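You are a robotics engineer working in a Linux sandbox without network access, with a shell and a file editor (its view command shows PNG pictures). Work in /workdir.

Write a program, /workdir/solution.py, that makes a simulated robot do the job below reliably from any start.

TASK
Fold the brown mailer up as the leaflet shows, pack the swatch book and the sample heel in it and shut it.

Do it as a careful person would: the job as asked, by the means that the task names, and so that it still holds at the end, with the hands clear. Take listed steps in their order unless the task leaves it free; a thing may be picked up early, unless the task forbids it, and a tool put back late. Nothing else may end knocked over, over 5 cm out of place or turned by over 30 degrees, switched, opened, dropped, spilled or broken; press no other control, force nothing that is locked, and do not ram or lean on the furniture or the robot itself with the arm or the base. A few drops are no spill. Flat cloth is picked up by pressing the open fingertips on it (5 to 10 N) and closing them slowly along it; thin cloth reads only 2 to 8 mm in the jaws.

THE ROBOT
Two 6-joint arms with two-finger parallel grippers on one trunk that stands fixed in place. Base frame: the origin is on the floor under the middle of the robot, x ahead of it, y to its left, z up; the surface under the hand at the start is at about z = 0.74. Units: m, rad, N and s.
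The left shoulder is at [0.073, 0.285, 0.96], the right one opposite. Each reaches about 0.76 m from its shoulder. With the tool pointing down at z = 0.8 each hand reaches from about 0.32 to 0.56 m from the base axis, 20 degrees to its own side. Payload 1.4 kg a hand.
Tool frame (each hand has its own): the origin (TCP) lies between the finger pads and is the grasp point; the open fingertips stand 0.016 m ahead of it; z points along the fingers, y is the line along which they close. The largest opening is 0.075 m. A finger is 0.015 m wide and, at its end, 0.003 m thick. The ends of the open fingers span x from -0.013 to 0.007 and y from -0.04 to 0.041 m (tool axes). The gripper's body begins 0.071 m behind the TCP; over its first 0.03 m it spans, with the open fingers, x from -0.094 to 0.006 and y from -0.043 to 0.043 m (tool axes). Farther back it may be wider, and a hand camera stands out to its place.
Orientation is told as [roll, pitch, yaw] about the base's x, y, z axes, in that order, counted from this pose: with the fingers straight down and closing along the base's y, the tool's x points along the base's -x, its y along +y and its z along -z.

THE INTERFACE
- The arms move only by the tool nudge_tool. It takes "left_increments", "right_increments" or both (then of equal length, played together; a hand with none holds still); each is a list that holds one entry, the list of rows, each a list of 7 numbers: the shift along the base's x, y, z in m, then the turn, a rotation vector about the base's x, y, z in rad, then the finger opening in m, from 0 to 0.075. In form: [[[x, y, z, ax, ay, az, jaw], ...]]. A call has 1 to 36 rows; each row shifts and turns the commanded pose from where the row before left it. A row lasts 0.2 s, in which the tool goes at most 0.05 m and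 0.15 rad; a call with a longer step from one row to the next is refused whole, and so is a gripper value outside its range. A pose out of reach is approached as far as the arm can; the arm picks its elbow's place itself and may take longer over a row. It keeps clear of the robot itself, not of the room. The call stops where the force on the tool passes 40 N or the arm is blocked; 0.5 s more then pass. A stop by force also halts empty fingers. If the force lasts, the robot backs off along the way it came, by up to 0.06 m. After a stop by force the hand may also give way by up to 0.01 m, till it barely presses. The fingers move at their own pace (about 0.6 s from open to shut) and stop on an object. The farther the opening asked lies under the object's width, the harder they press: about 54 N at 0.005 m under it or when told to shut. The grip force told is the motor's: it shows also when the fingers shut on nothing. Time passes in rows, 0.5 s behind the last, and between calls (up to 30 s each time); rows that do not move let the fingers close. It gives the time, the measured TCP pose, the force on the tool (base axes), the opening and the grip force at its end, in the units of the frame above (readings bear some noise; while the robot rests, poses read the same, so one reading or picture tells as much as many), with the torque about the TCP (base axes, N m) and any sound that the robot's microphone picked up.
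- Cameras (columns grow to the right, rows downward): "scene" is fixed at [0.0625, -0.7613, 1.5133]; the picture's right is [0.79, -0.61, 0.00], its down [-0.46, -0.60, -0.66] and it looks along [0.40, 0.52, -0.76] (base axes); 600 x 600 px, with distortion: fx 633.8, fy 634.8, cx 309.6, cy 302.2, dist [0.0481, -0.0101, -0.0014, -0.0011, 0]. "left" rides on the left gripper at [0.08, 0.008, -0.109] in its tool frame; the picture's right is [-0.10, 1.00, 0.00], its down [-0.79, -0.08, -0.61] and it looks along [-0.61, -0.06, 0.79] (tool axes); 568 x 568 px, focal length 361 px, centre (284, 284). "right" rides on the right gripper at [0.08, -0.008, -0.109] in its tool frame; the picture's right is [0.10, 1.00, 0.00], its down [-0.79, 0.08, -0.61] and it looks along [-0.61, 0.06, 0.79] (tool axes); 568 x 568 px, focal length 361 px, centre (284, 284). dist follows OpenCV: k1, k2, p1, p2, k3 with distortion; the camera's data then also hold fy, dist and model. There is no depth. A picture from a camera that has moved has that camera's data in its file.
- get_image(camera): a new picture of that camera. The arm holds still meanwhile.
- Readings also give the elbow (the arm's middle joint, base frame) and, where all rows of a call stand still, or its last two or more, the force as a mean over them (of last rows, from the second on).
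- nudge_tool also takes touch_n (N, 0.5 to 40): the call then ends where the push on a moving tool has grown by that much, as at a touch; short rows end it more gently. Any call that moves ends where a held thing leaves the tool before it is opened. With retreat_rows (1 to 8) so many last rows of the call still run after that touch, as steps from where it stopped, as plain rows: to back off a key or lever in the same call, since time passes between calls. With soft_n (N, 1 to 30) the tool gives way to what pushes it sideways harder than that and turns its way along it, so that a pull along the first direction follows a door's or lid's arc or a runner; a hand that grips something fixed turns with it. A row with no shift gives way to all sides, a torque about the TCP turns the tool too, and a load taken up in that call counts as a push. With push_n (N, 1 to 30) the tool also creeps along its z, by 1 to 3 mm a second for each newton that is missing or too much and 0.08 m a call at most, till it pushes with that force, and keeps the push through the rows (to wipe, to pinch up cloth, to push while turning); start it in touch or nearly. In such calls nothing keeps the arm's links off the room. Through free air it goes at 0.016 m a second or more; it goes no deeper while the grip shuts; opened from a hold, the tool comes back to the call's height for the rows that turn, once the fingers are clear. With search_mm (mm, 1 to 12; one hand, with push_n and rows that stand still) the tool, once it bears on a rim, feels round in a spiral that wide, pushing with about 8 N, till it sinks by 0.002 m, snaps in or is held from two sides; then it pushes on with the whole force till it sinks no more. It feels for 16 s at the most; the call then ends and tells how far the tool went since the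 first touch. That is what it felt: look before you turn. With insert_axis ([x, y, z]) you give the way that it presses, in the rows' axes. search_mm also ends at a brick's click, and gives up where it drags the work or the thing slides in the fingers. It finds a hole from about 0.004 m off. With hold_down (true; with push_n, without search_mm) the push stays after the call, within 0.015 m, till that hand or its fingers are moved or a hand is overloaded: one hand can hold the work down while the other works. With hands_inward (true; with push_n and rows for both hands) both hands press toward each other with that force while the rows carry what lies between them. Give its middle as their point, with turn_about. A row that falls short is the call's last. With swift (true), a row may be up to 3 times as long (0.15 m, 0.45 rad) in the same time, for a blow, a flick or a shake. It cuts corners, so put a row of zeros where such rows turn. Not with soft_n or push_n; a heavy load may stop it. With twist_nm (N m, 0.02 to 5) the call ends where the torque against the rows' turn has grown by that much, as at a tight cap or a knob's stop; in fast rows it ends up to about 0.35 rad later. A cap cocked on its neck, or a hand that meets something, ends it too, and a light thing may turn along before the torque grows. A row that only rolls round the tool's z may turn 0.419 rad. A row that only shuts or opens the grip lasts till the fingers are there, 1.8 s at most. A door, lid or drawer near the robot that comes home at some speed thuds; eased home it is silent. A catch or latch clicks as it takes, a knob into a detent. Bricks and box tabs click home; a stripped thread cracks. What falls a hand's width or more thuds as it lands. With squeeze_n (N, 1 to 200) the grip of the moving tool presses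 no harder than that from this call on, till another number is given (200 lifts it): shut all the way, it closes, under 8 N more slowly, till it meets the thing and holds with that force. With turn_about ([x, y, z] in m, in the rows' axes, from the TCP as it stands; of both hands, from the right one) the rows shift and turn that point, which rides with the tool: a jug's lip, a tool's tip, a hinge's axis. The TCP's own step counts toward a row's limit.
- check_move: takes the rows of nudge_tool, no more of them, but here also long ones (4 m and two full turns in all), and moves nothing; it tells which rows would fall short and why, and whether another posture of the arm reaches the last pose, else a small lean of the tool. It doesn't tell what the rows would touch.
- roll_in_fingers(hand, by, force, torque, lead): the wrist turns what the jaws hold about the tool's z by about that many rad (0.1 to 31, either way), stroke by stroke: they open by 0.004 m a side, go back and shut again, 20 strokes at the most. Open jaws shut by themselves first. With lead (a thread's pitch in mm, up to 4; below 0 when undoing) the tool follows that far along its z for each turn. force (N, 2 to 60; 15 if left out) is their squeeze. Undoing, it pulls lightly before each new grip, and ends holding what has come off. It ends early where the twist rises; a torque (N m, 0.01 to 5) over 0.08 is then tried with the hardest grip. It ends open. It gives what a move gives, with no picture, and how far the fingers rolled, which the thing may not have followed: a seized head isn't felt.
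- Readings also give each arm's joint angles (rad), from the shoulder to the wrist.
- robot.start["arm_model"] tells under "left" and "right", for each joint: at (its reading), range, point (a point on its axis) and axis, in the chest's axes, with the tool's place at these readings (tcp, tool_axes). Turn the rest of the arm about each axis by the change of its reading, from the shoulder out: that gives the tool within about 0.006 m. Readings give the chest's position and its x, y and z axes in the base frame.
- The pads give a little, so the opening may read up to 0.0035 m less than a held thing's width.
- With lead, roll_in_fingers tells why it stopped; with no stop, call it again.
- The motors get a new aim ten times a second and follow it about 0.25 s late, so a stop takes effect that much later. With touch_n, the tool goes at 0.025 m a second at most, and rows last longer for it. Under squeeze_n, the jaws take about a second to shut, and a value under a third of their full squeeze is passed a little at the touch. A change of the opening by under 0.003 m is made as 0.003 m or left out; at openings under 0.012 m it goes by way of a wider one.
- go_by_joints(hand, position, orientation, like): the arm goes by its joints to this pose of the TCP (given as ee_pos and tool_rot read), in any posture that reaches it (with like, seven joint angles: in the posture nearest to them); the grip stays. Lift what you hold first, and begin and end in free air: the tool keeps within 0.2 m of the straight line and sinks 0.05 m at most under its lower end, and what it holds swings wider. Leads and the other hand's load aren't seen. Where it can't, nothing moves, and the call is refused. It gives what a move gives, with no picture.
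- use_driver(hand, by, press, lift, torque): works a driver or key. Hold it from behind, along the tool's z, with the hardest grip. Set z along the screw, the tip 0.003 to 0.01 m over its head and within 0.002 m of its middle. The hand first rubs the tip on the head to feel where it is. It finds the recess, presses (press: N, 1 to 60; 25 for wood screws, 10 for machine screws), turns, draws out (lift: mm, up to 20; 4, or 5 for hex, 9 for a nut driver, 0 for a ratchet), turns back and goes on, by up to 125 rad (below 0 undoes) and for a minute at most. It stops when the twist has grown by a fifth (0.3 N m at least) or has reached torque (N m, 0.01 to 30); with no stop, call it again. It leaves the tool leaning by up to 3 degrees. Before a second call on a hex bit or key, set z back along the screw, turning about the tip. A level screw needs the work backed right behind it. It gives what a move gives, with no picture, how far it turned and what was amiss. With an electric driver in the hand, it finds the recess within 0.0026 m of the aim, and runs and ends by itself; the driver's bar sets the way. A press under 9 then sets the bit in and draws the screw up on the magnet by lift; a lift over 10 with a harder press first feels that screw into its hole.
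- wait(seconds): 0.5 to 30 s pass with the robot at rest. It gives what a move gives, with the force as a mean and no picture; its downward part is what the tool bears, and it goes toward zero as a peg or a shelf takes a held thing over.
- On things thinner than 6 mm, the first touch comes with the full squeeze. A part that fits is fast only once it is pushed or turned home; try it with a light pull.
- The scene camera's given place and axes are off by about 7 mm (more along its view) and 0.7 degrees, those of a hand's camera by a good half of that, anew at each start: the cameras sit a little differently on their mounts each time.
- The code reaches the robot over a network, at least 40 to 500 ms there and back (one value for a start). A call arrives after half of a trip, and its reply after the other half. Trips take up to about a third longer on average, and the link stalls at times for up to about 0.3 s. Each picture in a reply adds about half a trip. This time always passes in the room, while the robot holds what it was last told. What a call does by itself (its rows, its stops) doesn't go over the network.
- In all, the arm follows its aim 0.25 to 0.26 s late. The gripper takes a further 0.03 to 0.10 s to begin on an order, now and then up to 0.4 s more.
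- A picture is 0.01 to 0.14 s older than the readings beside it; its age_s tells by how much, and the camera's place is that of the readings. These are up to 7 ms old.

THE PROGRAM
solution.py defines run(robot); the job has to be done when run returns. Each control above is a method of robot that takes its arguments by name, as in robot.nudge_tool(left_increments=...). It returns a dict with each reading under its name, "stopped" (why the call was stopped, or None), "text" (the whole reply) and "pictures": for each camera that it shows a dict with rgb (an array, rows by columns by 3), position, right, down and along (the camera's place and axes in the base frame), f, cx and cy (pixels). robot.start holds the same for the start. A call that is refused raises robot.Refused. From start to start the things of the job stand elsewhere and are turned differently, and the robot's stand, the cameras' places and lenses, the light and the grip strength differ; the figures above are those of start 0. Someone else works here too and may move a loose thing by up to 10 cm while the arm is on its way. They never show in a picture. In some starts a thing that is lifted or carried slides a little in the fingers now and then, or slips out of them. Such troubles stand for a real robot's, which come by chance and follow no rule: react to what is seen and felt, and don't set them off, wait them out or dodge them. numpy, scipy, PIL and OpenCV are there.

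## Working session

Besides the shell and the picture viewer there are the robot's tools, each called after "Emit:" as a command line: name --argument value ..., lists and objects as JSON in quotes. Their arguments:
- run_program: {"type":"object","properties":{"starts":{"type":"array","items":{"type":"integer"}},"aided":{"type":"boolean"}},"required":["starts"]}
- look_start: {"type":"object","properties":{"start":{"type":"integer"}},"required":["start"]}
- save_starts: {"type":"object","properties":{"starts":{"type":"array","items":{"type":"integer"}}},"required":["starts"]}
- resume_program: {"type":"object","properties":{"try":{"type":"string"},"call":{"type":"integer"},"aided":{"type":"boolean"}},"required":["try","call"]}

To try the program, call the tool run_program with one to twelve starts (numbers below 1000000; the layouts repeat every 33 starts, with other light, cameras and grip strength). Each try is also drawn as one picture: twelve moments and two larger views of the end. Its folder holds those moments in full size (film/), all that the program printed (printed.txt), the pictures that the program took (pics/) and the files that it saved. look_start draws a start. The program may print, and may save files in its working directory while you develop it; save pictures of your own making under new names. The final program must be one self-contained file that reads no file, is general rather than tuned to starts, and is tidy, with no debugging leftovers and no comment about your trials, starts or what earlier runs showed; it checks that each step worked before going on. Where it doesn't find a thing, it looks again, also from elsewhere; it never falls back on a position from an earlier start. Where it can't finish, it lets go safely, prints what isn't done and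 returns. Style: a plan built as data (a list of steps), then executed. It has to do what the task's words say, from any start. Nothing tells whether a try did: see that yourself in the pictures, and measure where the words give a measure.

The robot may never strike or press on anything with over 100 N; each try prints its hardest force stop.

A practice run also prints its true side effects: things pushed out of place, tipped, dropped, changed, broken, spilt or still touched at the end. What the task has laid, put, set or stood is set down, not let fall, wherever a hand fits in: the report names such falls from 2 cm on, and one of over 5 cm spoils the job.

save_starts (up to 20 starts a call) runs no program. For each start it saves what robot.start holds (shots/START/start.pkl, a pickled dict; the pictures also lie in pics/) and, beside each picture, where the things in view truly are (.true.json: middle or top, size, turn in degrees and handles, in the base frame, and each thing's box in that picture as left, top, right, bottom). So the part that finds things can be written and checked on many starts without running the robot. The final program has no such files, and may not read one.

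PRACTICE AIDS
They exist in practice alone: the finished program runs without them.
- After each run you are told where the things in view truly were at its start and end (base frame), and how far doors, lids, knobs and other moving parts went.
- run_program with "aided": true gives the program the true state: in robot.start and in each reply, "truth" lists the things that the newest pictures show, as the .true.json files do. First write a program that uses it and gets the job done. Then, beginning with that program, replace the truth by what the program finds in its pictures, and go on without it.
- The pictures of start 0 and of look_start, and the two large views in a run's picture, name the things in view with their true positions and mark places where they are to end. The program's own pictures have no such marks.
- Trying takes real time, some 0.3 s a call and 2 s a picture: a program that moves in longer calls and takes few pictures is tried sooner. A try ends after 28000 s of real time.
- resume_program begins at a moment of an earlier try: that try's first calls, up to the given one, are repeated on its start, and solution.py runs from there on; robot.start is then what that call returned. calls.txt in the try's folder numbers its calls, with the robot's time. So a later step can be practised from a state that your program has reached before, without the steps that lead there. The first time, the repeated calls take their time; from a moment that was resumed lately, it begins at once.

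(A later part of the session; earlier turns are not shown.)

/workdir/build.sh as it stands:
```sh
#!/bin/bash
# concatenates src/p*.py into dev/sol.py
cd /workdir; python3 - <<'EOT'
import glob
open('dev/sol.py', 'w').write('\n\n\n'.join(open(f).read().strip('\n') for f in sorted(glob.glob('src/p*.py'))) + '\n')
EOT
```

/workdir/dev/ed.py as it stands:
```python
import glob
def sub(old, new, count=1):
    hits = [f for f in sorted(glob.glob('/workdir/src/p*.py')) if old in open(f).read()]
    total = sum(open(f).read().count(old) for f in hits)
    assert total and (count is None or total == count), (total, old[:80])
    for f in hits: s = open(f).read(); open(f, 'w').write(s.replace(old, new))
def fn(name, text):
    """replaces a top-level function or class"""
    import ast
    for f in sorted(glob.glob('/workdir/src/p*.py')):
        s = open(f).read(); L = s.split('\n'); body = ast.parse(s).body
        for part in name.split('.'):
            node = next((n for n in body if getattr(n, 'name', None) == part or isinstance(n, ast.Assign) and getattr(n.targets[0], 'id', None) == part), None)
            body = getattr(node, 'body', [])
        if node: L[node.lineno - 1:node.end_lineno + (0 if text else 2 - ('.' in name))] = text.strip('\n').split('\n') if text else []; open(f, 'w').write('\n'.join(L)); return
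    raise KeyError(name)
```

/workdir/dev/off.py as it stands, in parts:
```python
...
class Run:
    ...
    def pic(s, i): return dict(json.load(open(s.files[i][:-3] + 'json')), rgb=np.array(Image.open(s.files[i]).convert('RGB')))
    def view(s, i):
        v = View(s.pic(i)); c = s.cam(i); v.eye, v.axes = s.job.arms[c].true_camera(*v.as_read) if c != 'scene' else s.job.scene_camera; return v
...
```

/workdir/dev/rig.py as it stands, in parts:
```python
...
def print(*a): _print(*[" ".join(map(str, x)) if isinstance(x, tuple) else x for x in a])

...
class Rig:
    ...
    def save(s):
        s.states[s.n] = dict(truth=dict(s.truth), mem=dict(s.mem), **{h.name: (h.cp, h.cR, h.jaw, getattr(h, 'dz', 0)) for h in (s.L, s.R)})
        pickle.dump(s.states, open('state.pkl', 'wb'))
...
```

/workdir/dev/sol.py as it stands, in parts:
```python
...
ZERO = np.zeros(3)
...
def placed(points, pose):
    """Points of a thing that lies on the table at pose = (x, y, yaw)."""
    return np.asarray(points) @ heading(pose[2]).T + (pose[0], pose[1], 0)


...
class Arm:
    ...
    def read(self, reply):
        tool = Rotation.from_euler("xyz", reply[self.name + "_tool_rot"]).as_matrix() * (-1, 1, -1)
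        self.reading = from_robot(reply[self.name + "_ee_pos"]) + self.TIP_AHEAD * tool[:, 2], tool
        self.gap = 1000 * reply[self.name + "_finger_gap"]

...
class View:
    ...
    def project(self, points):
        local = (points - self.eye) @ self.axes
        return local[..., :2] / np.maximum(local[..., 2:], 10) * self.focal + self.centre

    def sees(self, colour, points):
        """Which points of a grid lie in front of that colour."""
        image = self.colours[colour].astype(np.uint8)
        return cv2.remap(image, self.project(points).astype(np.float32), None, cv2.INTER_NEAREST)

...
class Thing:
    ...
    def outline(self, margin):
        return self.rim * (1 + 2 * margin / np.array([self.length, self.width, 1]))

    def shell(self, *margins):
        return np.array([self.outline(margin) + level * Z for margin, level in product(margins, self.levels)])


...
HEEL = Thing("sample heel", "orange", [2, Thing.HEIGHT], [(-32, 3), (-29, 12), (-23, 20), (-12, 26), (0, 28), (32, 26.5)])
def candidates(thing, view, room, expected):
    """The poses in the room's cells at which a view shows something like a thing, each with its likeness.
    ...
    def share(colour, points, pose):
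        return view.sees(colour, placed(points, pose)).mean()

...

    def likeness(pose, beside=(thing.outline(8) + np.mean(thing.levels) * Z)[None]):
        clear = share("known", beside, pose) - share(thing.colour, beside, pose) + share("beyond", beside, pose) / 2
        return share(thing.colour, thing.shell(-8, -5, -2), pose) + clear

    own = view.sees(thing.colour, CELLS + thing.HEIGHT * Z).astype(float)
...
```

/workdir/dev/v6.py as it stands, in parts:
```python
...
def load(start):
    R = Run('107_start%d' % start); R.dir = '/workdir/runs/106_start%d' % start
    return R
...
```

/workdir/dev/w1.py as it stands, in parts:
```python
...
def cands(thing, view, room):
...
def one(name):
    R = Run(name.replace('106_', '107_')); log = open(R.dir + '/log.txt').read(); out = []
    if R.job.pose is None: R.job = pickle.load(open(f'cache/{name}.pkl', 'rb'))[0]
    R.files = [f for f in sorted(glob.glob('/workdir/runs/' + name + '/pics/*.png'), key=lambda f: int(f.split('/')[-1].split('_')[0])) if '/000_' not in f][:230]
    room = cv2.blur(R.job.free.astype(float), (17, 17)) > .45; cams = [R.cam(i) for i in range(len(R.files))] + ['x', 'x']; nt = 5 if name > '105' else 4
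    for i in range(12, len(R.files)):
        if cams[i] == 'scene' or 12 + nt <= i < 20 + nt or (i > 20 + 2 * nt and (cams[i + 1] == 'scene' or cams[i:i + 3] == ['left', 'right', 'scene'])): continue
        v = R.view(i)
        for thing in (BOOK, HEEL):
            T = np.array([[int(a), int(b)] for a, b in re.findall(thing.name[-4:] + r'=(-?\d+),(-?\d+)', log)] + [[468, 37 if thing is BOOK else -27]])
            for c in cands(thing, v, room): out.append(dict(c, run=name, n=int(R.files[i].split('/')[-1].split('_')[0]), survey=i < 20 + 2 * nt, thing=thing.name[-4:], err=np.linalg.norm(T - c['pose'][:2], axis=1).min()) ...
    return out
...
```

```bash
cd /workdir; cat src/p4.py; sed -n '1,/^def pack/p' src/p6.py
```

```text
# --------------------------------------------------------------------------------------- hands

def attitude(slope, yaw=0, roll=0, tipped=0):
    """The way the fingers point and the side their camera is on, in a Hand's axes.

    The fingers point inward, down by slope and toward the lid by yaw. The camera is on the
    robot's side, or rolled underneath from there. All that is then tipped toward the robot.
    """
    pointing = np.array([sin(yaw) * cos(slope), -cos(yaw) * cos(slope), -sin(slope)])
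    level = np.array([-cos(yaw), -sin(yaw), 0])
    camera_side = level * cos(roll) + np.cross(pointing, level) * sin(roll)
    return np.array([pointing, camera_side]) @ rotation(np.radians(tipped) * Y)


def on_panel(panel, spot, **angles):
    """Where a spot of the flat blank is at these angles, and the way its panel folds there."""
    turn, shift = panel_frames(ZERO, angles)[panel]
    return turn @ spot + shift, turn[:, 2]


class Hand:
    """An arm at work on a thing, in that thing's axes u, w and z.

    w runs toward the arm's own side, so the mailer's near panels are always the left_ ones.
    """

    def __init__(self, body, arm, pose):
        self.body, self.arm, self.pose = body, arm, np.array(pose, float)
        self.origin, self.axes = placed(ZERO, pose), heading(pose[2]) * (1, arm.side, 1)

    def place(self, point):
        return self.origin + self.axes @ point

    def key(self, tip, directions, force=ZERO, jaw=0, loads=None):
        loads = [(self.place(at), self.axes @ push) for at, push in loads or [(tip, force)]]
        return self.arm.key(self.place(tip), tool_axes(*directions @ self.axes.T), jaw, loads)

    def push(self, contact, directions, force=0):
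        tip, way = contact
        return self.key(tip, directions, force * way)

    def span(self, loads, pointing, camera_side):
        """The key with one fingertip at each of two (point, force) loads."""
        (first, _), (second, _) = loads
        side = np.cross(second - first, pointing)
        directions = np.array([pointing, side * np.sign(side @ camera_side)])
        return self.key((first + second) / 2, directions, jaw=np.linalg.norm(second - first), loads=loads)

    def tip(self):
        return (self.arm.true_pose(self.arm.reading)[0] - self.origin) @ self.axes

    def move(self, *keys, **options):
        self.body.move({self.arm: keys}, **options)

    def follow(self, *keys):
        """Stops at each key, and makes up for how far the soft arm lags there by up to 5 N more push."""
        limit, lag = 5000 * np.array([0.45, 0.45, 0.35, 0.25, 0.2, 0.06]) / Arm.STIFFNESS, 0
        for key in keys:
            self.move(key._replace(push=key.push + lag))
            lag = np.clip(lag + 0.8 * (key.joints - self.arm.inverse(*self.arm.reading)), -limit, limit)

    def swing(self, *keys):
        self.body.swing({self.arm: keys})

    def enter(self, key, distance=70):
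        self.swing(self.arm.backed(key, distance))

    def leave(self, *keys, distance=70):
        self.move(*keys, self.arm.backed(keys[-1], distance), step=20, hold=0)


def watch(job, *names):
    """Takes hands up and aside, to where their cameras see the mailer."""
    hands = [job.hand(name, ZERO) for name in names if not job.arms[name].watching]
    if hands:
        job.body.swing({hand.arm: [hand.key((390, 230, 235), attitude(80, 0, 90))] for hand in hands}, hold=1)
    for hand in hands:
        hand.arm.watching = True
        if np.linalg.norm(hand.arm.command[0] - hand.arm.reading[0]) > 8:
            hand.arm.slacken()


def approach(job, name, key_for, distance):
    """Brings a hand to short of a key on the mailer, and follows if the mailer is moved meanwhile."""
    for _ in range(4):
        hand = job.hand(name)
        hand.enter(key_for(hand), distance)
        if not any(arm.watching for arm in job.arms.values()) or job.look() < 10:
            return job.hand(name)
        watch(job, name)
    raise Trouble("the mailer doesn't stay where it is")


class Press(namedtuple("Press", "arm spot attitude force")):
    """Shut fingers that hold the card down on the table."""

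    def key(self, hand, share=1.0, brace=0, height=0):
        return hand.key((*self.spot, CARD + height), attitude(*self.attitude), (0, -brace, -share * self.force))

    def take(self, job):
        hand = approach(job, self.arm, lambda hand: self.key(hand, 0), 100)
        hand.move(self.key(hand, 0, height=25), step=30, hold=0)
        hand.move(*[self.key(hand, share) for share in (0, 0.5, 1)])
        return hand

    def release(self, hand):
        hand.leave(self.key(hand, 0.5), self.key(hand, 0), self.key(hand, 0, height=20), distance=80)


def check_pinched(hand, panel):
    if not 0.8 < hand.arm.gap < 6:
        raise Trouble(f"the {panel} isn't between the fingers")


class Grip(namedtuple("Grip", "arm x angle height slope")):
    """Fingers that take the front wall, slide the mailer to x and hold it down there."""

    def key(self, hand, share=1.0, brace=0, angle=None, jaw=0):
        angle = angle or self.angle
        tip, _ = on_panel("front", (-64 - self.height, 54, CARD / 2), front=angle)
        return hand.key(tip, attitude(self.slope, 0, 90, 90 - angle), (0, -brace, -share * 20), jaw)

    def take(self, job):
        angle = self.angle if job.home else np.clip(job.angles["front"], 65, 80)
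        hand = approach(job, self.arm, lambda hand: self.key(hand, 0, angle=angle, jaw=55), 110)
        hand.move(self.key(hand, 0, angle=angle, jaw=55), step=15, hold=0)
        hand.move(self.key(hand, 0, angle=angle, jaw=20), self.key(hand, 0, angle=angle), hold=3, squeeze_n=200)
        check_pinched(hand, "front wall")
        hand = job.hand(self.arm, (self.x, roomy_pose(job, (400, 0, 0))[1], 0))
        hand.move(self.key(hand, 0.05))
        hand.move(self.key(hand))
        return hand

    def release(self, hand):
        hand.move(self.key(hand, 0))
        hand.move(self.key(hand, 0, jaw=55), hold=2)
        hand.leave(self.key(hand, 0, angle=82, jaw=55), distance=110)


def change_hold(job, hold):
    if job.hold not in (None, hold):
        job.hold.release(job.holder)
        if not hold or hold.arm != job.hold.arm:
            watch(job, job.hold.arm)
        job.hold = None
    if job.hold != hold:
        job.holder, job.hold = hold.take(job), hold


def let_go(job):
    """Eases both hands off whatever they touch, from wherever they are, and takes them away."""
    for arm in sorted(job.arms.values(), key=lambda arm: job.hold is not None and arm.name == job.hold.arm):
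        if not arm.watching:
            here = Key(arm.inverse(*arm.reading), 0, arm.aim.jaw)
            opened = here._replace(jaw=arm.gap + 20 * (arm.gap > 1))
            for key in (here, opened, arm.backed(opened, 70), arm.backed(opened, 140)):
                with suppress(Trouble):
                    job.body.move({arm: [key]}, step=15, hold=2, squeeze_n=200)
            with suppress(Trouble):
                watch(job, arm.name)
    job.hold = None
# ------------------------------------------------------------------------------------- folding
# A crease springs back to about 0.57 of the angle it was bent to, so all are bent well past it.

def pry_up(job, hand, u, hinge, length, rise):
    """Pushes on a flat side panel's edge and lifts it by rise, so that it stays a little raised."""
    def edge(angle, push=0, lift=0, out=0, height=0):
        slope = max(angle / 2, angle - 22)
        tip = (u, hinge + length * cos(angle) + 3 + out, length * sin(angle) + height)
        return hand.key(tip, attitude(95), (0, -push * cos(slope), lift - push * sin(slope)))

    def braced(*braces):
        return [job.hold.key(job.holder, brace=brace) for brace in braces]

    hand.swing(edge(0, out=20, height=80), edge(0, out=20, height=25))
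    hand.move(edge(0, out=20), edge(0, 0, -2.5, out=20), step=8)
    job.body.move({hand.arm: [edge(0, 0, -2.5), edge(0, 12, -2.5)], job.holder.arm: braced(0, 5)}, step=5)
    for angle, push in ((20, 12), (30, 11), (38, 10), (45, 10), (52, 10), (58, 10)):
        hand.move(edge(angle, push, 1), step=3, hold=0)
        if hand.tip()[2] > rise or hand.tip()[1] < hinge + 15:
            break
    job.body.wait(1.5)
    job.body.move({hand.arm: [edge(35, out=2), edge(20, out=24), edge(20, out=24, height=50)],
                   job.holder.arm: braced(0)}, hold=0)


def under_lid(hand, angle, force=0, w=80):
    return hand.push(on_panel("back", (204, w, -5), back=angle), attitude(18, 22, -6), force)


def on_wing(hand, slant, jaw=0, force=0, offset=ZERO, **angles):
    """The key that holds the lid's wing; a front angle tilts all else up from the front wall."""
    frames = panel_frames(ZERO, angles)
    (tilt, pivot), (turn, shift) = frames["front"], frames["left_wing"]
    tip = turn @ (198, 128, CARD / 2) + shift - pivot
    directions = np.array([(sin(slant), -cos(slant), 0), -X]) @ turn.T
    return hand.key(tip @ tilt + offset, directions @ tilt, force * frames["lid"][0][:, 2] @ tilt, jaw)


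def break_crease(job, hand, wall, most, rest, force):
    """Takes the raised wing as a handle and swings the card up about a wall's crease."""
    def at(angle, jaw=0, force=0, offset=ZERO, **angles):
        slant, wing = blend(angle, ((0, -20, 38), (80, -39, 25)))
        return on_wing(hand, slant, jaw, force, offset, **{wall: angle, "left_wing": wing, **angles})

    wing = max(job.angles[hand.arm.name + "_wing"], 20)
    outside = np.array([0, 40 * cos(wing - 20), 3 + 40 * sin(wing - 20)])
    high, low, *way_in = [at(0, 45, 0, offset, left_wing=max(wing, 38))
                          for offset in (outside + 85 * Z, outside + 22 * Z, outside, 3 * Z)]
    hand.swing(high, low)
    hand.move(*way_in, step=8)
    hand.move(at(0, 15), at(0), hold=3, squeeze_n=200)
    check_pinched(hand, "lid wing")
    hand.move(*[at(angle, 0, force, lid=6) for angle in np.linspace(10, most, 8)], step=16, hold=8)
    hand.move(*map(at, np.linspace(most - 10, rest, 4)), step=25)
    hand.move(at(rest, 30), hold=2)
    hand.leave(at(rest, 30))
    change_hold(job, None)


def fold_front(job, hand):
    def at(u, z, forward=0, up=0, w=48):
        return hand.key((u, w, z), attitude(48, -8, 70), (forward, 0, up))

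    hand.swing(at(-135, 90, w=130), at(-142, 35, w=70))
    hand.move(at(-143, 8))
    hand.move(at(-129, 6, 2, 0.5), at(-119, 22, 4, 1), at(-102, 37, 5, 1), at(-69, 44, 6), at(-46, 40, 5, -3),
              at(-35, 32, 4.7, -5.2), hold=8)
    hand.move(at(-46, 40, 1), at(-65, 44), at(-95, 44), at(-105, 100, w=100), step=20, hold=0)


# The back wall's angle, the finger's spot on it or the lid, the finger's attitude and its force.
BACK_SWEEP = ((45, 208, 76, (18, 16, -6), 2), (65, 204, 72, (18, 8, -6), 2), (85, 199, 70, (18, 5, -6), 2),
              (100, 192, 70, (20, 8, -8), 2.3), (114, 184, 72, (22, 12, -5), 2.5), (128, 164, 70, (30, 12, 12), 3),
              (136, 136, 62, (42, 0, 45), 5), (140, 111, 52, (52, -12, 80), 8), (146, 110, 52, (52, -12, 80), 12))


def fold_back(job, hand):
    def keys(rows, share):
        return [hand.push(on_panel("back", (u, w, -3.5), back=angle), attitude(*way), share * force)
                for angle, u, w, way, force in rows]

    below = job.angles["back"] - 12
    hand.swing(under_lid(hand, below + 25, w=230), under_lid(hand, below, w=190))
    hand.move(under_lid(hand, below), *keys(BACK_SWEEP, 1), step=14)
    for _ in range(3):
        lever = np.hypot(*(hand.tip() - PANELS["back"].hinge)[::2])
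        hand.move(*keys(BACK_SWEEP[-1:], np.clip(64 / lever, 1, 1.5)), hold=24)
    hand.move(*keys(BACK_SWEEP[-2:2:-1], 0.3), under_lid(hand, 80), under_lid(hand, 78, w=200), step=15, hold=0)


# The ear's angle and the finger's attitude there.
EAR_ATTITUDES = {"front": ((0, 52, 0, 85), (60, 50, 12, 80), (110, 45, 18, 45), (150, 42, 14, 10)),
                 "back": ((-30, 35, 2, 0), (60, 37, 35, 0), (150, 37, 44, 0))}


def fold_ear(job, hand, wall):
    def behind(angle, force=0, gap=3.5):
        ear = f"left_{wall}_ear"
        spot = (81 if wall == "back" else -81, 137, -gap)
        contact = on_panel(ear, spot, **{wall: 85, ear: angle})
        return hand.push(contact, attitude(*blend(angle, EAR_ATTITUDES[wall])), force)

    if wall == "front":
        hand.enter(behind(0, gap=43), 90)
        hand.move(hand.arm.backed(behind(0, gap=43), 8), behind(0, gap=20), step=15)
    else:
        way_round = [hand.key(tip, attitude(35, 12)) for tip in ((125, 215, 70), (135, 165, 30), (135, 130, 17))]
        hand.swing(way_round[0])
        hand.move(*way_round[1:], behind(-30, gap=13), behind(-30, 2.5), behind(-15, 2.5), step=15)
    hand.move(*[behind(angle, 2.3) for angle in (0, 15, 30, 45, 60, 81, 102, 123, 146)])
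    job.body.wait(6)
    hand.leave(behind(125), behind(100), behind(80, gap=10), distance=90)


def on_flap(hand, flap=0, jaw=0, lid=0, back=90):
    tip, _ = on_panel("flap", (273, 64, CARD / 2), back=back, lid=lid, flap=flap)
    return hand.key(tip, attitude(22, 0, 90, max(back - 90 + lid + flap, 0)), jaw=jaw)


def pinch_flap(job, hand):
    angles = {name: job.angles[name] for name in ("back", "lid", "flap")}
    hand.enter(on_flap(hand, jaw=60, **angles))
    hand.move(on_flap(hand, jaw=60, **angles), step=20)
    hand.move(on_flap(hand, jaw=15, **angles), on_flap(hand, **angles), hold=3)
    check_pinched(hand, "tuck flap")


def right_back_wall(job, hand):
    """Sets the back wall upright, with the lid as a handle."""
    pinch_flap(job, hand)
    hand.move(on_flap(hand, back=92, lid=5), hold=4)
    hand.move(on_flap(hand, back=88), hold=3)
    hand.move(on_flap(hand, back=88, jaw=40), hold=2)
    hand.leave(on_flap(hand, back=88, jaw=40))


def bend_wing_back(job, hand):
    """Gets the lid's wing out of the side wall's way."""
    def before(angle, force=0, gap=4, w=126):
        contact = on_panel("left_wing", (184, w, CARD + gap), back=90 - force, lid=-2 * force, left_wing=angle)
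        return hand.push(contact, attitude(35, 42), -force)

    start = job.angles[hand.arm.name + "_wing"]
    hand.enter(before(start, gap=20))
    hand.move(before(start, gap=20), before(min(start, 0), 2), before(-25, 3), before(-55, 3.5), hold=10)
    hand.leave(before(-25), before(0, gap=15))


# The angles of the two creases at the wall's top, the finger's spot on the inner wall, and the
# forces on the outer and inner walls. Pushing close to the creases makes the outer one give first.
ROLL_SWEEP = ((0, 26, 12, 0, 2), (12, 40, 12, 0, 7), (20, 50, 12, 0, 10), (40, 55, 13, 0, 11), (65, 55, 14, 1, 10),
              (75, 55, 20, 2, 6))


def roll_side_wall(job, hand):
    """Raises the outer wall, rolls the inner one over the ears and presses its tabs home."""
    def on_inner(outer, top, inner, along, gap):
        return on_panel("left_inner", (-15, 173 + along, -gap), left_outer=outer, left_top=top, left_inner=inner)

    def raising(angle, force=2.5):
        jaw, slope, yaw = blend(angle, ((0, 0, 33, 0), (20, 0, 33, 7), (90, 40, 28, 33)))
        tip, way = on_inner(angle, 0, 26, 40, 3.5)
        directions = attitude(slope, yaw)
        return hand.key(tip + np.cross(*directions) * jaw / 2, directions, jaw=jaw, loads=[(tip, force * way)])

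    def rolling(top, inner, along, outer_force, inner_force, outer=90, gap=0.5):
        first, first_way = on_panel("left_outer", (-15, 151, -gap), left_outer=outer)
        second, second_way = on_inner(outer, top, inner, along, gap)
        first[1] = max(first[1], second[1] + 0.5 * (second[2] - first[2]))
        pointing = cos(35) * unit(np.cross(X, second - first)) + sin(35) * X
        key = hand.span([(first, outer_force * first_way), (second, inner_force * second_way)], pointing, -X)
        return {hand.arm: [key], job.holder.arm: [job.hold.key(job.holder, brace=-0.5 * inner_force * second_way[1])]}

    def astride(u, z, jaw, force=0, pull=0, lean=46):
        tip, directions = np.array([u, min(106 - jaw / 2, 100), z]), attitude(90 - lean, 90, 90)
        return hand.key(tip, directions, jaw=jaw, loads=[(tip - 80 * directions[0], -force * Z), (tip, pull * Y)])

    if job.angles[hand.arm.name + "_top"] + job.angles[hand.arm.name + "_inner"] > 65:
        [key] = rolling(55, 55, 13, 0, 0, min(job.angles[hand.arm.name + "_outer"], 90), 14)[hand.arm]
        hand.enter(key)
        hand.move(key)
    else:
        hand.swing(hand.key((-15, 275, 90), attitude(40)), hand.key((-15, 262, 25), attitude(35)))
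        hand.move(hand.key((-15, 247, 5), attitude(33)), hand.key((-15, 217, 5), attitude(33)), raising(0, 1))
        hand.move(*map(raising, range(15, 91, 15)))
        for further in (0, 7, 14):
            for row in np.add(ROLL_SWEEP[:3], (0, 0, further, 0, 0)):
                job.body.move(rolling(*row), step=10, hold=2)
            if hand.tip()[1] < 103:
                break
    for row in ROLL_SWEEP[3:]:
        job.body.move(rolling(*row), step=10, hold=2)
    job.body.heard = ""
    hand.move(astride(-5, 42, 36, 2, lean=35), astride(32, 30, 44, 1), astride(36, 12, 44, 2), step=6)
    hand.move(*[astride(36, 12, jaw, 1) for jaw in (38, 32, 26, 20, 14)], hold=0)
    # The palm presses the wall down, while an outward pull keeps the tabs over their slots.
    # The jolt of their going home can stop the arm.
    for forces in ((20, 5), (23, 8), (26, 3), (28, 10)):
        with suppress(Trouble):
            hand.move(astride(36, 12, 14), astride(36, 12, 0), hold=6)
            hand.move(astride(36, 12, 0, *forces), step=8, hold=4)
            hand.move(astride(36, 12, 12.5, *forces), hold=6)
        if "click" in job.body.heard:
            job.home.add(hand.arm.name + "_inner")
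            break
    hand.move(astride(28, 14, 14), astride(28, 24, 30), astride(-30, 95, 30), step=15, hold=0)
    hand.swing(hand.key((-60, 230, 150), attitude(70, 30), jaw=30))
    if "click" not in job.body.heard:
        raise Trouble("the side wall's tabs haven't clicked home")


# ------------------------------------------------------------------------- packing and shutting

def pack(job, thing, v):
```

```bash
cd /workdir/dev; cat > v7.py <<'E'
from off import *
for name in ('107_start113','105_start47'):
  R=Run(name); nt=5
  room = cv2.blur(R.job.free.astype(float), (17, 17)) > .45
  for i in list(range(12,12+nt))+list(range(20+nt,20+2*nt)):
    v=R.view(i); P=placed(HEEL.shell(-5),(654,-280,47))
    print(R.files[i].split('/')[-1],[(p,round(float(s),2)) for p,s in candidates(HEEL,v,room,ZERO)],{c:round(float(v.sees(c,P).mean()),2) for c in ('orange','card','beyond','table')})
E
python3 v7.py
```

```text
030_left.png [(array([303.4, 450.1,  40.6]), 0.8), (array([307.3, 452.4, 194.4]), 0.86), (array([303.8, 450.4,  40.6]), 0.83)] {'orange': 0.0, 'card': 0.0, 'beyond': 0.0, 'table': 0.0}
032_left.png [] {'orange': 0.0, 'card': 0.0, 'beyond': 0.0, 'table': 0.0}
034_left.png [(array([ 344.4,  498.2, -136.9]), 0.8), (array([377.1, 582.2, -35. ]), 0.84), (array([345.9, 501.7, 232.5]), 0.85)] {'orange': 0.0, 'card': 0.0, 'beyond': 0.0, 'table': 0.0}
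037_left.png [] {'orange': 0.0, 'card': 0.0, 'beyond': 0.0, 'table': 0.0}
039_left.png [(array([420.7, 519.2, 218.8]), 1.26), (array([326.9, 465.9,  33.8]), 1.34), (array([369.2, 488.3,  23.8]), 1.34)] {'orange': 0.0, 'card': 0.0, 'beyond': 0.4, 'table': 0.0}
063_right.png [(array([ 652. , -283.8,   48.8]), 1.51), (array([ 651.9, -283.8,   48.8]), 1.52)] {'orange': 0.84, 'card': 0.03, 'beyond': 0.0, 'table': 0.0}
065_right.png [(array([ 653.8, -284.5,   48.8]), 1.75), (array([ 651.1, -286.2,   36.2]), 1.6)] {'orange': 0.76, 'card': 0.16, 'beyond': 0.0, 'table': 0.0}
067_right.png [(array([ 650.7, -284. ,   52.5]), 1.7), (array([ 653.3, -284.5,   45. ]), 1.63), (array([ 652.4, -286.4,   47.5]), 1.57)] {'orange': 0.84, 'card': 0.01, 'beyond': 0.0, 'table': 0.1}
070_right.png [] {'orange': 0.0, 'card': 0.0, 'beyond': 0.0, 'table': 0.0}
072_right.png [] {'orange': 0.0, 'card': 0.0, 'beyond': 0.0, 'table': 0.0}
030_left.png [(array([305.7, 451.9, 193.1]), 0.79), (array([304.1, 451.3, 185.6]), 0.85), (array([305.1, 451.8, 193.1]), 0.84)] {'orange': 0.0, 'card': 0.0, 'beyond': 0.0, 'table': 0.0}
032_left.png [] {'orange': 0.0, 'card': 0.0, 'beyond': 0.0, 'table': 0.0}
034_left.png [(array([373.6, 581.8, -28.8]), 0.86), (array([344.6, 498.9, 226.9]), 0.88), (array([370.2, 563.6,  70.6]), 0.78)] {'orange': 0.0, 'card': 0.0, 'beyond': 0.0, 'table': 0.0}
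037_left.png [(array([319.2, 489.2, 302.5]), 1.0)] {'orange': 0.0, 'card': 0.0, 'beyond': 0.0, 'table': 0.0}
039_left.png [(array([ 419.2,  522.2, -135. ]), 1.3), (array([340.3, 472.9,  30.6]), 1.35), (array([ 638.5, -267.9,   44.4]), 0.53)] {'orange': 0.33, 'card': 0.03, 'beyond': 0.0, 'table': 0.1}
064_right.png [(array([ 654.8, -278.9, -106.2]), 0.97)] {'orange': 0.61, 'card': 0.06, 'beyond': 0.0, 'table': 0.0}
066_right.png [(array([ 654.7, -284.3,   47.5]), 1.8)] {'orange': 0.83, 'card': 0.14, 'beyond': 0.0, 'table': 0.0}
068_right.png [(array([ 651.6, -285.9,   45. ]), 1.71), (array([ 650.1, -285.2,   45.6]), 1.58), (array([ 651.7, -285.3,   44.4]), 1.64)] {'orange': 0.84, 'card': 0.01, 'beyond': 0.0, 'table': 0.11}
071_right.png [] {'orange': 0.0, 'card': 0.0, 'beyond': 0.0, 'table': 0.0}
073_right.png [] {'orange': 0.0, 'card': 0.0, 'beyond': 0.0, 'table': 0.0}
```

```bash
cd /workdir/dev; cat > v8.py <<'E'
from off import *
import sys
def paint(v, rgb):
    o=np.zeros_like(rgb)
    for c,col in (('table',(0,110,0)),('card',(120,90,50)),('beyond',(60,60,160)),('orange',(255,150,0)),('white',(255,255,255))): o[v.colours[c]]=col
    return o
if __name__=='__main__':
  R=Run('107_start113'); T=[]
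  for i in (25,26,27):
    v=R.view(i); rgb=R.pic(i)['rgb']; c=v.project(np.array([654,-280,TABLE if 'TABLE' in dir(sol) else 0.])).astype(int)
    c=np.clip(v.project(placed(ZERO,(654,-280,0))).astype(int),80,488)
    T.append(np.vstack([cv2.resize(a[c[1]-80:c[1]+80,c[0]-80:c[0]+80],(400,400),interpolation=0) for a in (rgb,paint(v,rgb))]))
  Image.fromarray(np.hstack(T)).save('v1.png')
E
python3 v8.py
```

```text
(no output)
```

View /workdir/dev/v1.png

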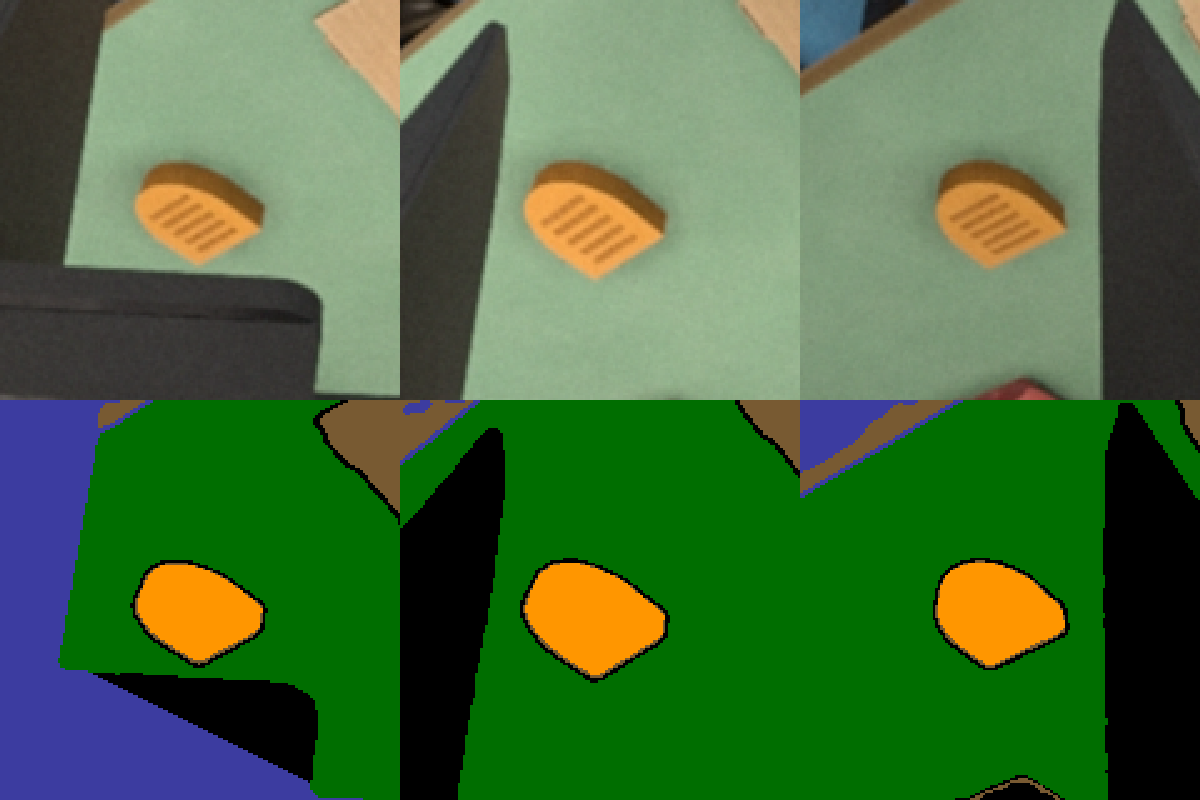

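```bash
cd /workdir/dev; cat > v9.py <<'E'
from v8 import *
R=Run('107_start113'); T=[]; room = cv2.blur(R.job.free.astype(float), (17, 17)) > .45
for i in (25,26,27):
    v=R.view(i); rgb=R.pic(i)['rgb']; o=paint(v,rgb); print(R.files[i])
    for p,s in candidates(HEEL,v,room,ZERO):
        for q in v.project(placed(HEEL.shell(0),p)).reshape(-1,2): cv2.circle(o,tuple(int(a) for a in q),1,(255,0,0),-1)
    T.append(np.vstack([rgb,o]))
Image.fromarray(np.hstack(T)).resize((1350,900)).save('v1.png')
E
python3 v9.py
```

```text
/workdir/runs/107_start113/pics/063_right.png
/workdir/runs/107_start113/pics/065_right.png
/workdir/runs/107_start113/pics/067_right.png
```

View /workdir/dev/v1.png

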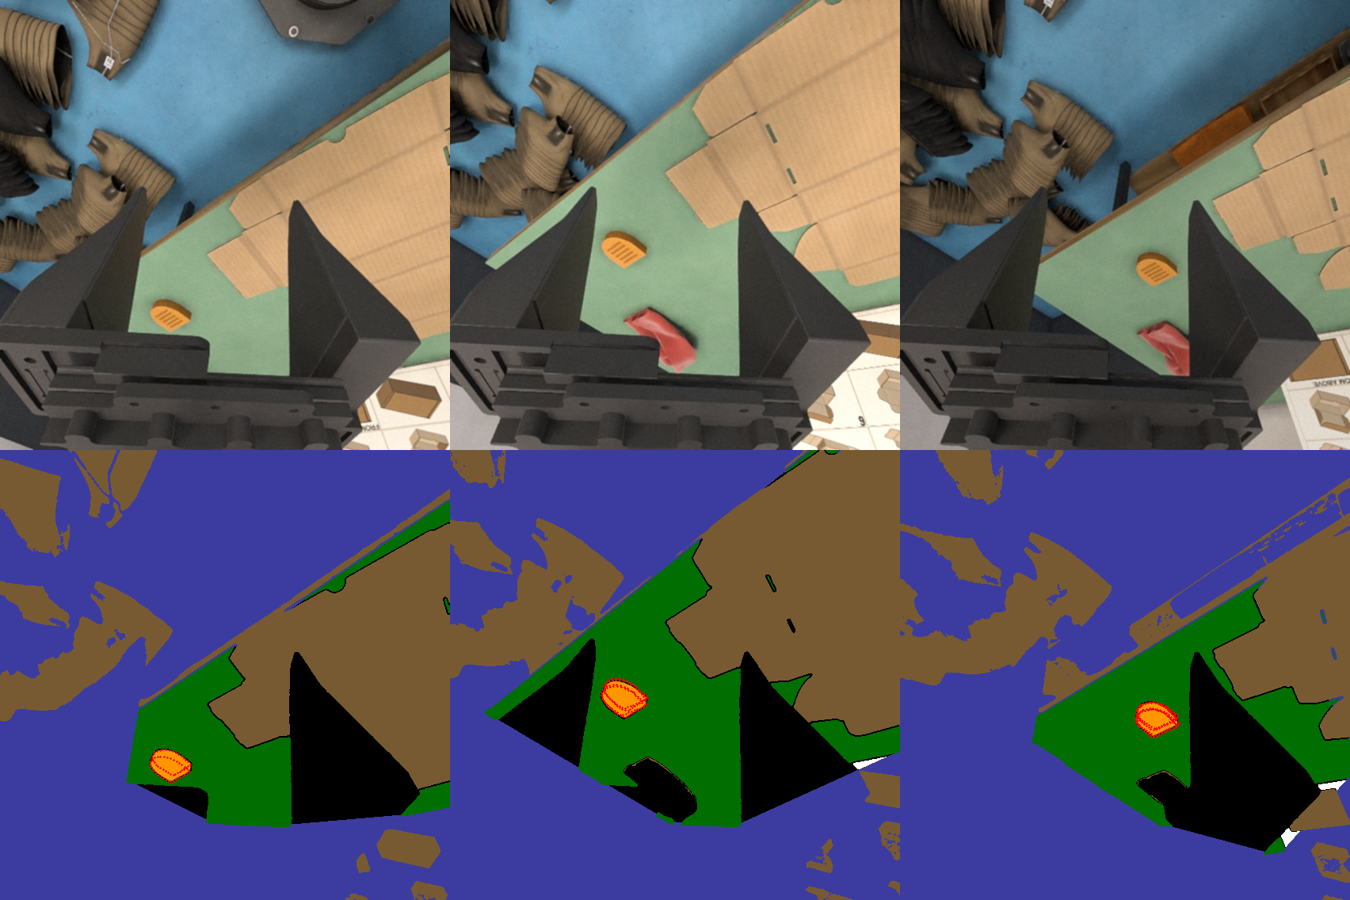

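```bash
cd /workdir/dev; cat > v10.py <<'E'
from v8 import *
import re
R=Run('107_start113'); room = cv2.blur(R.job.free.astype(float), (17, 17)) > .45
print(re.findall(r'heel=\S+',open(R.dir+'/log.txt').read())[:3], R.job.places.values())
for i in (25,26,27):
    v=R.view(i); print(R.files[i], v.eye)
    for p,s in candidates(HEEL,v,room,ZERO):
        P=placed(HEEL.shell(-8,-5,-2),p); B=placed((HEEL.outline(8)+9.5*Z)[None],p)
        print('  ',p,s,v.project(placed(ZERO,p)),{c:(round(float(v.sees(c,P).mean()),2),round(float(v.sees(c,B).mean()),2)) for c in v.colours})
E
python3 v10.py
```

```text
['heel=654,-276,748,49,0'] dict_values([array([250.6, 287.1, 155.6]), array([ 651.9, -285.4,   45.6])])
/workdir/runs/107_start113/pics/063_right.png [ 221.6 -202.8  338.4]
   [ 652.  -283.8   48.8] 1.5142857142857142 [213.9 392. ] {'table': (0.0, 0.54), 'card': (0.06, 0.09), 'ground': (0.06, 0.63), 'beyond': (0.0, 0.0), 'orange': (0.89, 0.26), 'white': (0.0, 0.0), 'known': (0.95, 0.89)}
   [ 651.9 -283.8   48.8] 1.519047619047619 [213.9 392. ] {'table': (0.0, 0.54), 'card': (0.06, 0.09), 'ground': (0.06, 0.63), 'beyond': (0.0, 0.0), 'orange': (0.89, 0.26), 'white': (0.0, 0.0), 'known': (0.95, 0.89)}
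/workdir/runs/107_start113/pics/065_right.png [ 317.  -207.1  335.4]
   [ 653.8 -284.5   48.8] 1.7476190476190476 [219.2 307.1] {'table': (0.0, 0.74), 'card': (0.05, 0.09), 'ground': (0.05, 0.83), 'beyond': (0.0, 0.0), 'orange': (0.92, 0.11), 'white': (0.0, 0.0), 'known': (0.97, 0.94)}
   [ 651.1 -286.2   36.2] 1.6 [217.9 305.5] {'table': (0.02, 0.57), 'card': (0.01, 0.11), 'ground': (0.04, 0.69), 'beyond': (0.0, 0.0), 'orange': (0.91, 0.09), 'white': (0.0, 0.0), 'known': (0.95, 0.77)}
/workdir/runs/107_start113/pics/067_right.png [ 284.4 -344.1  338.6]
   [ 650.7 -284.    52.5] 1.7000000000000002 [321.7 332.8] {'table': (0.0, 0.66), 'card': (0.05, 0.14), 'ground': (0.05, 0.8), 'beyond': (0.0, 0.0), 'orange': (0.9, 0.03), 'white': (0.0, 0.0), 'known': (0.95, 0.83)}
   [ 653.3 -284.5   45. ] 1.6333333333333333 [321. 334.] {'table': (0.02, 0.74), 'card': (0.06, 0.0), 'ground': (0.08, 0.74), 'beyond': (0.0, 0.0), 'orange': (0.89, 0.09), 'white': (0.0, 0.0), 'known': (0.97, 0.83)}
   [ 652.4 -286.4   47.5] 1.5666666666666667 [319.7 333.4] {'table': (0.0, 0.63), 'card': (0.05, 0.03), 'ground': (0.05, 0.66), 'beyond': (0.0, 0.0), 'orange': (0.91, 0.06), 'white': (0.0, 0.0), 'known': (0.96, 0.71)}
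```

View /workdir/runs/107_start113/pics/065_right.png

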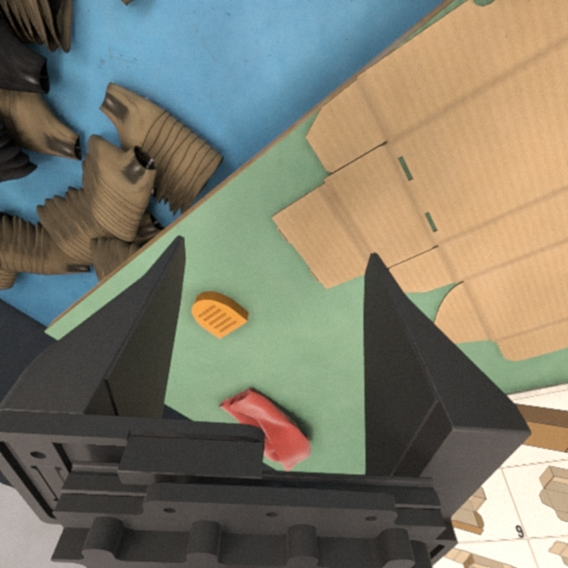

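```bash
cd /workdir/dev; cat ../runs/107_start113/pics/065_right.json | head -c 600; echo; cat > v11.py <<'E'
from v8 import *
R=Run('107_start113'); v=R.view(26)
ch=np.full(v.colours['card'].shape,' ')
for c,k in (('table','.'),('card','c'),('orange','O'),('white','W'),('beyond','b')): ch[v.colours[c]]=k
p=np.array([653.8,-284.5,48.8])
for q in v.project(placed((HEEL.outline(8)+9.5*Z),p)): ch[int(round(q[1]))//2*2,int(round(q[0]))]='#'
print('\n'.join(''.join(r) for r in ch[280:340:2,185:260]))
E
python3 v11.py
```

```text
{"position": [0.3103, -0.201, 1.0771], "right": [-0.0929, 0.9928, -0.0752], "down": [0.7461, 0.1194, 0.6551], "along": [0.6594, 0.0048, -0.7518], "f": 361.1, "cx": 284.0, "cy": 284.0, "age_s": 0.045}
...........................................................................
...........................................................................
...........................................................................
...........................................................................
...........................................................................
................#....#     #.....#.........................................
...........#...   cccOOOOOOOOcc    ....#...................................
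.......#....   cOOOOOOOOOOOOOOOOOOOOc   ...................................
........... cOOOOOOOOOOOOOOOOOOOOOOOOOOOO   .#.............................
.....#.... cOOOOOOOOOOOOOOOOOOOOOOOOOOOOOOOOO   ..#........................
......... cOOOOOOOOOOOOOOOOOOOOOOOOOOOOOOOOOOOOO  .........................
...#.... cOOOOOOOOOOOOOOOOOOOOOOOOOOOOOOOOOOOOOOOOc  ..#...................
......  cOOOOOOOOOOOOOOOOOOOOOOOOOOOOOOOOOOOOOOOOOOOO  ....................
...#.. cOOOOOOOOOOOOOOOOOOOOOOOOOOOOOOOOOOOOOOOOOOOOOOOc  .#...............
.....  cOOOOOOOOOOOOOOOOOOOOOOOOOOOOOOOOOOOOOOOOOOOOOOOOOO   ..#...........
....# cOOOOOOOOOOOOOOOOOOOOOOOOOOOOOOOOOOOOOOOOOOOOOOOOOOOOOc  ............
.....  cOOOOOOOOOOOOOOOOOOOOOOOOOOOOOOOOOOOOOOOOOOOOOOOOOOOOOOc ...#.......
...... #OOOOOOOOOOOOOOOOOOOOOOOOOOOOOOOOOOOOOOOOOOOOOOOOOOOOOOO  ..........
....... cOOOOOOOOOOOOOOOOOOOOOOOOOOOOOOOOOOOOOOOOOOOOOOOOOOOOOc .......#...
........ c#OOOOOOOOOOOOOOOOOOOOOOOOOOOOOOOOOOOOOOOOOOOOOOOOOOOc .......#...
.........  cOOOOOOOOOOOOOOOOOOOOOOOOOOOOOOOOOOOOOOOOOOOOOOOOOO  ...........
........... cc#OOOOOOOOOOOOOOOOOOOOOOOOOOOOOOOOOOOOOOOOOOOOOc  ....#.......
............  ccOOOOOOOOOOOOOOOOOOOOOOOOOOOOOOOOOOOOOOOOOcc  ..#...........
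..............  cc#OOOOOOOOOOOOOOOOOOOOOOOOOOOOOOOOOOcc   .#...............
.................  ccO#OOOOOOOOOOOOOOOOOOOOOOOOOOOcc   #...................
...................   ccOOOOOOOOOOOOOOOOOOOOOOOcc  ........................
......................   cc#OOOOOOOOOOOOOOOccc  ...#.......................
.........................   ccO#OOOOOOOOcc   ..#...........................
............................   ccOO#Occ   ..#..............................
...............................        .#..................................
```

```bash
cd /workdir/dev; cat > e1.py <<'E'
from ed import *
sub('''    def likeness(pose, beside=(thing.outline(8) + np.mean(thing.levels) * Z)[None]):
        clear = share("known", beside, pose) - share(thing.colour, beside, pose) + share("beyond", beside, pose) / 2
        return share(thing.colour, thing.shell(-8, -5, -2), pose) + clear
''','''    def likeness(pose):
        beside = placed([thing.outline(6), thing.outline(6) + thing.HEIGHT * Z], pose)
        known, own, beyond = (view.sees(colour, beside) for colour in ("known", thing.colour, "beyond"))
        return share(thing.colour, thing.shell(-8, -5, -3), pose) + (known - own + beyond / 2).max(0).mean()
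''')
E
python3 e1.py; cd ..; ./build.sh; cd dev; python3 - <<'E'
s=open('w1.py').read()
s=s.replace("for c in cands(thing, v, room): out.append(dict(c,","for c in [dict(pose=p,s=q) for p,q in candidates(thing, v, room, ZERO)]: out.append(dict(c,").replace("w1.pkl","w6.pkl")
open('w6.py','w').write(s)
E
time timeout 570 python3 w6.py
```

```text
real	5m16.911s
user	9m21.930s
sys	0m3.680s
```

```bash
cd /workdir/dev; cat > w7.py <<'E'
import pickle, numpy as np, collections
D=pickle.load(open('cache/w6.pkl','rb'))
for t in ('book','heel'):
    F=sorted([x for x in D if x['thing']==t and x['err']>=35 and not ('106_start109' in x['run'] and x['err']<80) and not ('113' in x['run'] and x['err']<100)],key=lambda x:-x['s'])
    print(t,'false:'); 
    for x in F[:7]+[x for x in F if x['err']<150][:4]: print('  ',x['run'],x['n'],'S' if x['survey'] else '',np.round(x['pose']).astype(int),round(x['err']),round(x['s'],2))
    B=collections.defaultdict(list)
    for x in D:
        if x['thing']==t and x['survey'] and x['run']>'103': B[x['run']].append(x)
    print(' survey best true/false', sorted((round(float(max([x['s'] for x in v if x['err']<35]+[0])),2),round(float(max([x['s'] for x in v if x['err']>=35]+[0])),2),k) for k,v in B.items())[:8])
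    for lo in (1.0,1.2,1.3,1.4,1.5,1.6,1.7,1.8,1.9):
        e=[x['err'] for x in D if x['thing']==t and lo<=x['s']<lo+.101 and x['err']<60 and np.hypot(x['pose'][0]-468,x['pose'][1])>120 and '106_' not in x['run']]
        if e: print('   score',lo,len(e),np.round(np.percentile(e,[50,90,100])),end=';')
    print()
E
python3 w7.py; python3 v6.py | head -7 | cut -c1-140
```

```text
book false:
   102_start24 401  [ 748 -313  272] 446 2.0
   102_start24 401  [ 747 -269  271] 412 2.0
   106_start129 431  [629 -98 269] 211 1.81
   102_start24 401  [ 840 -348  195] 533 1.79
   106_start129 431  [630 -99 268] 211 1.79
   101_start15 391  [ 719 -341  270] 437 1.78
   102_start26 119  [811  55 232] 344 1.78
   106_start129 608  [351 353 200] 36 1.31
   106_start129 453  [349 353 200] 38 1.28
   106_start129 589  [347 352 200] 39 1.27
   103_start26 76  [339 251 199] 36 1.27
 survey best true/false [(1.52, 1.57, '103_start47'), (1.98, 1.65, '103_start26'), (1.99, 1.58, '105_start47'), (1.99, 1.63, '103_start60'), (1.99, 1.64, '106_start129'), (1.99, 1.65, '103_start32'), (1.99, 1.67, '107_start106'), (1.99, 1.67, '107_start113')]
   score 1.0 11 [10. 35. 43.];   score 1.2 34 [ 5. 21. 36.];   score 1.3 15 [10. 26. 32.];   score 1.4 45 [ 6. 12. 23.];   score 1.5 8 [ 6. 12. 20.];   score 1.6 23 [13. 14. 17.];   score 1.7 60 [12. 14. 17.];   score 1.8 26 [ 9. 13. 14.];   score 1.9 278 [ 5. 13. 27.];
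heel false:
   103_start60 30 S [616 310  -9] 360 1.71
   102_start19 468  [ 560  312 -149] 345 1.67
   103_start45 444  [490 130   4] 158 1.67
   106_start106 469  [492 126  15] 149 1.67
   101_start6 414  [487 125   7] 153 1.66
   102_start27 415  [491 130   5] 152 1.66
   103_start18 459  [500 127   7] 157 1.66
   106_start106 469  [492 126  15] 149 1.67
   103_start26 414  [483 120  27] 139 1.61
   106_start109 472  [487 121   4] 149 1.6
   101_start13 435  [492 127   1] 149 1.6
 survey best true/false [(1.93, 1.39, '107_start113'), (1.97, 1.5, '107_start103'), (1.98, 1.39, '106_start113'), (1.98, 1.42, '105_start47'), (1.99, 1.0, '103_start47'), (1.99, 1.34, '103_start41'), (1.99, 1.71, '103_start60'), (2.0, 1.31, '106_start129')]
   score 1.0 15 [16. 20. 22.];   score 1.2 6 [17. 28. 33.];   score 1.3 20 [15. 21. 21.];   score 1.4 24 [15. 22. 30.];   score 1.5 77 [ 8. 21. 35.];   score 1.6 44 [11. 23. 33.];   score 1.7 32 [10. 14. 21.];   score 1.8 68 [ 9. 12. 13.];   score 1.9 282 [ 7. 12. 16.];
103 467 [466.4  38.4 180. ] true (465, 38, 1) 0.28 [(array([466.5,  38.6, 180. ]), 1.92), (array([466.4,  38.4, 180. ]), 1.93), (array([849.
106 690 [472.3  37.9 180.6] true (468, 40, 0) 0.28 [(array([472.3,  37.9, 180.6]), 1.97), (array([814.4,  17.6, 256.9]), 1.35), (array([480.
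106 96 [448.2 360.  201.2] true (430, 350, 20) 0.19 [(array([449.1, 360.3, 201.2]), 1.7), (array([448.2, 360. , 201.2]), 1.7)]
106 477 [446.2 334.4 201.2] true (430, 350, 20) 0.19 [(array([445.1, 334.1, 201.2]), 1.81), (array([446.2, 334.4, 201.2]), 1.87)]
129 453 [374.9 362.4 200. ] true (392, 353, 19) 0.28 [(array([374.9, 362.4, 200. ]), 1.83), (array([348.6, 353. , 200. ]), 1.28), (array([37
129 473 [374.6 362.8 200.6] true (392, 353, 19) 0.19 [(array([374.6, 362.8, 200.6]), 1.84), (array([374.5, 362.9, 200.6]), 1.84)]
129 460 [376.9 363.6 200. ] true (392, 353, 19) 0.28 [(array([376.9, 363.6, 200. ]), 1.94), (array([377. , 363.4, 200. ]), 1.94), (array([37
```

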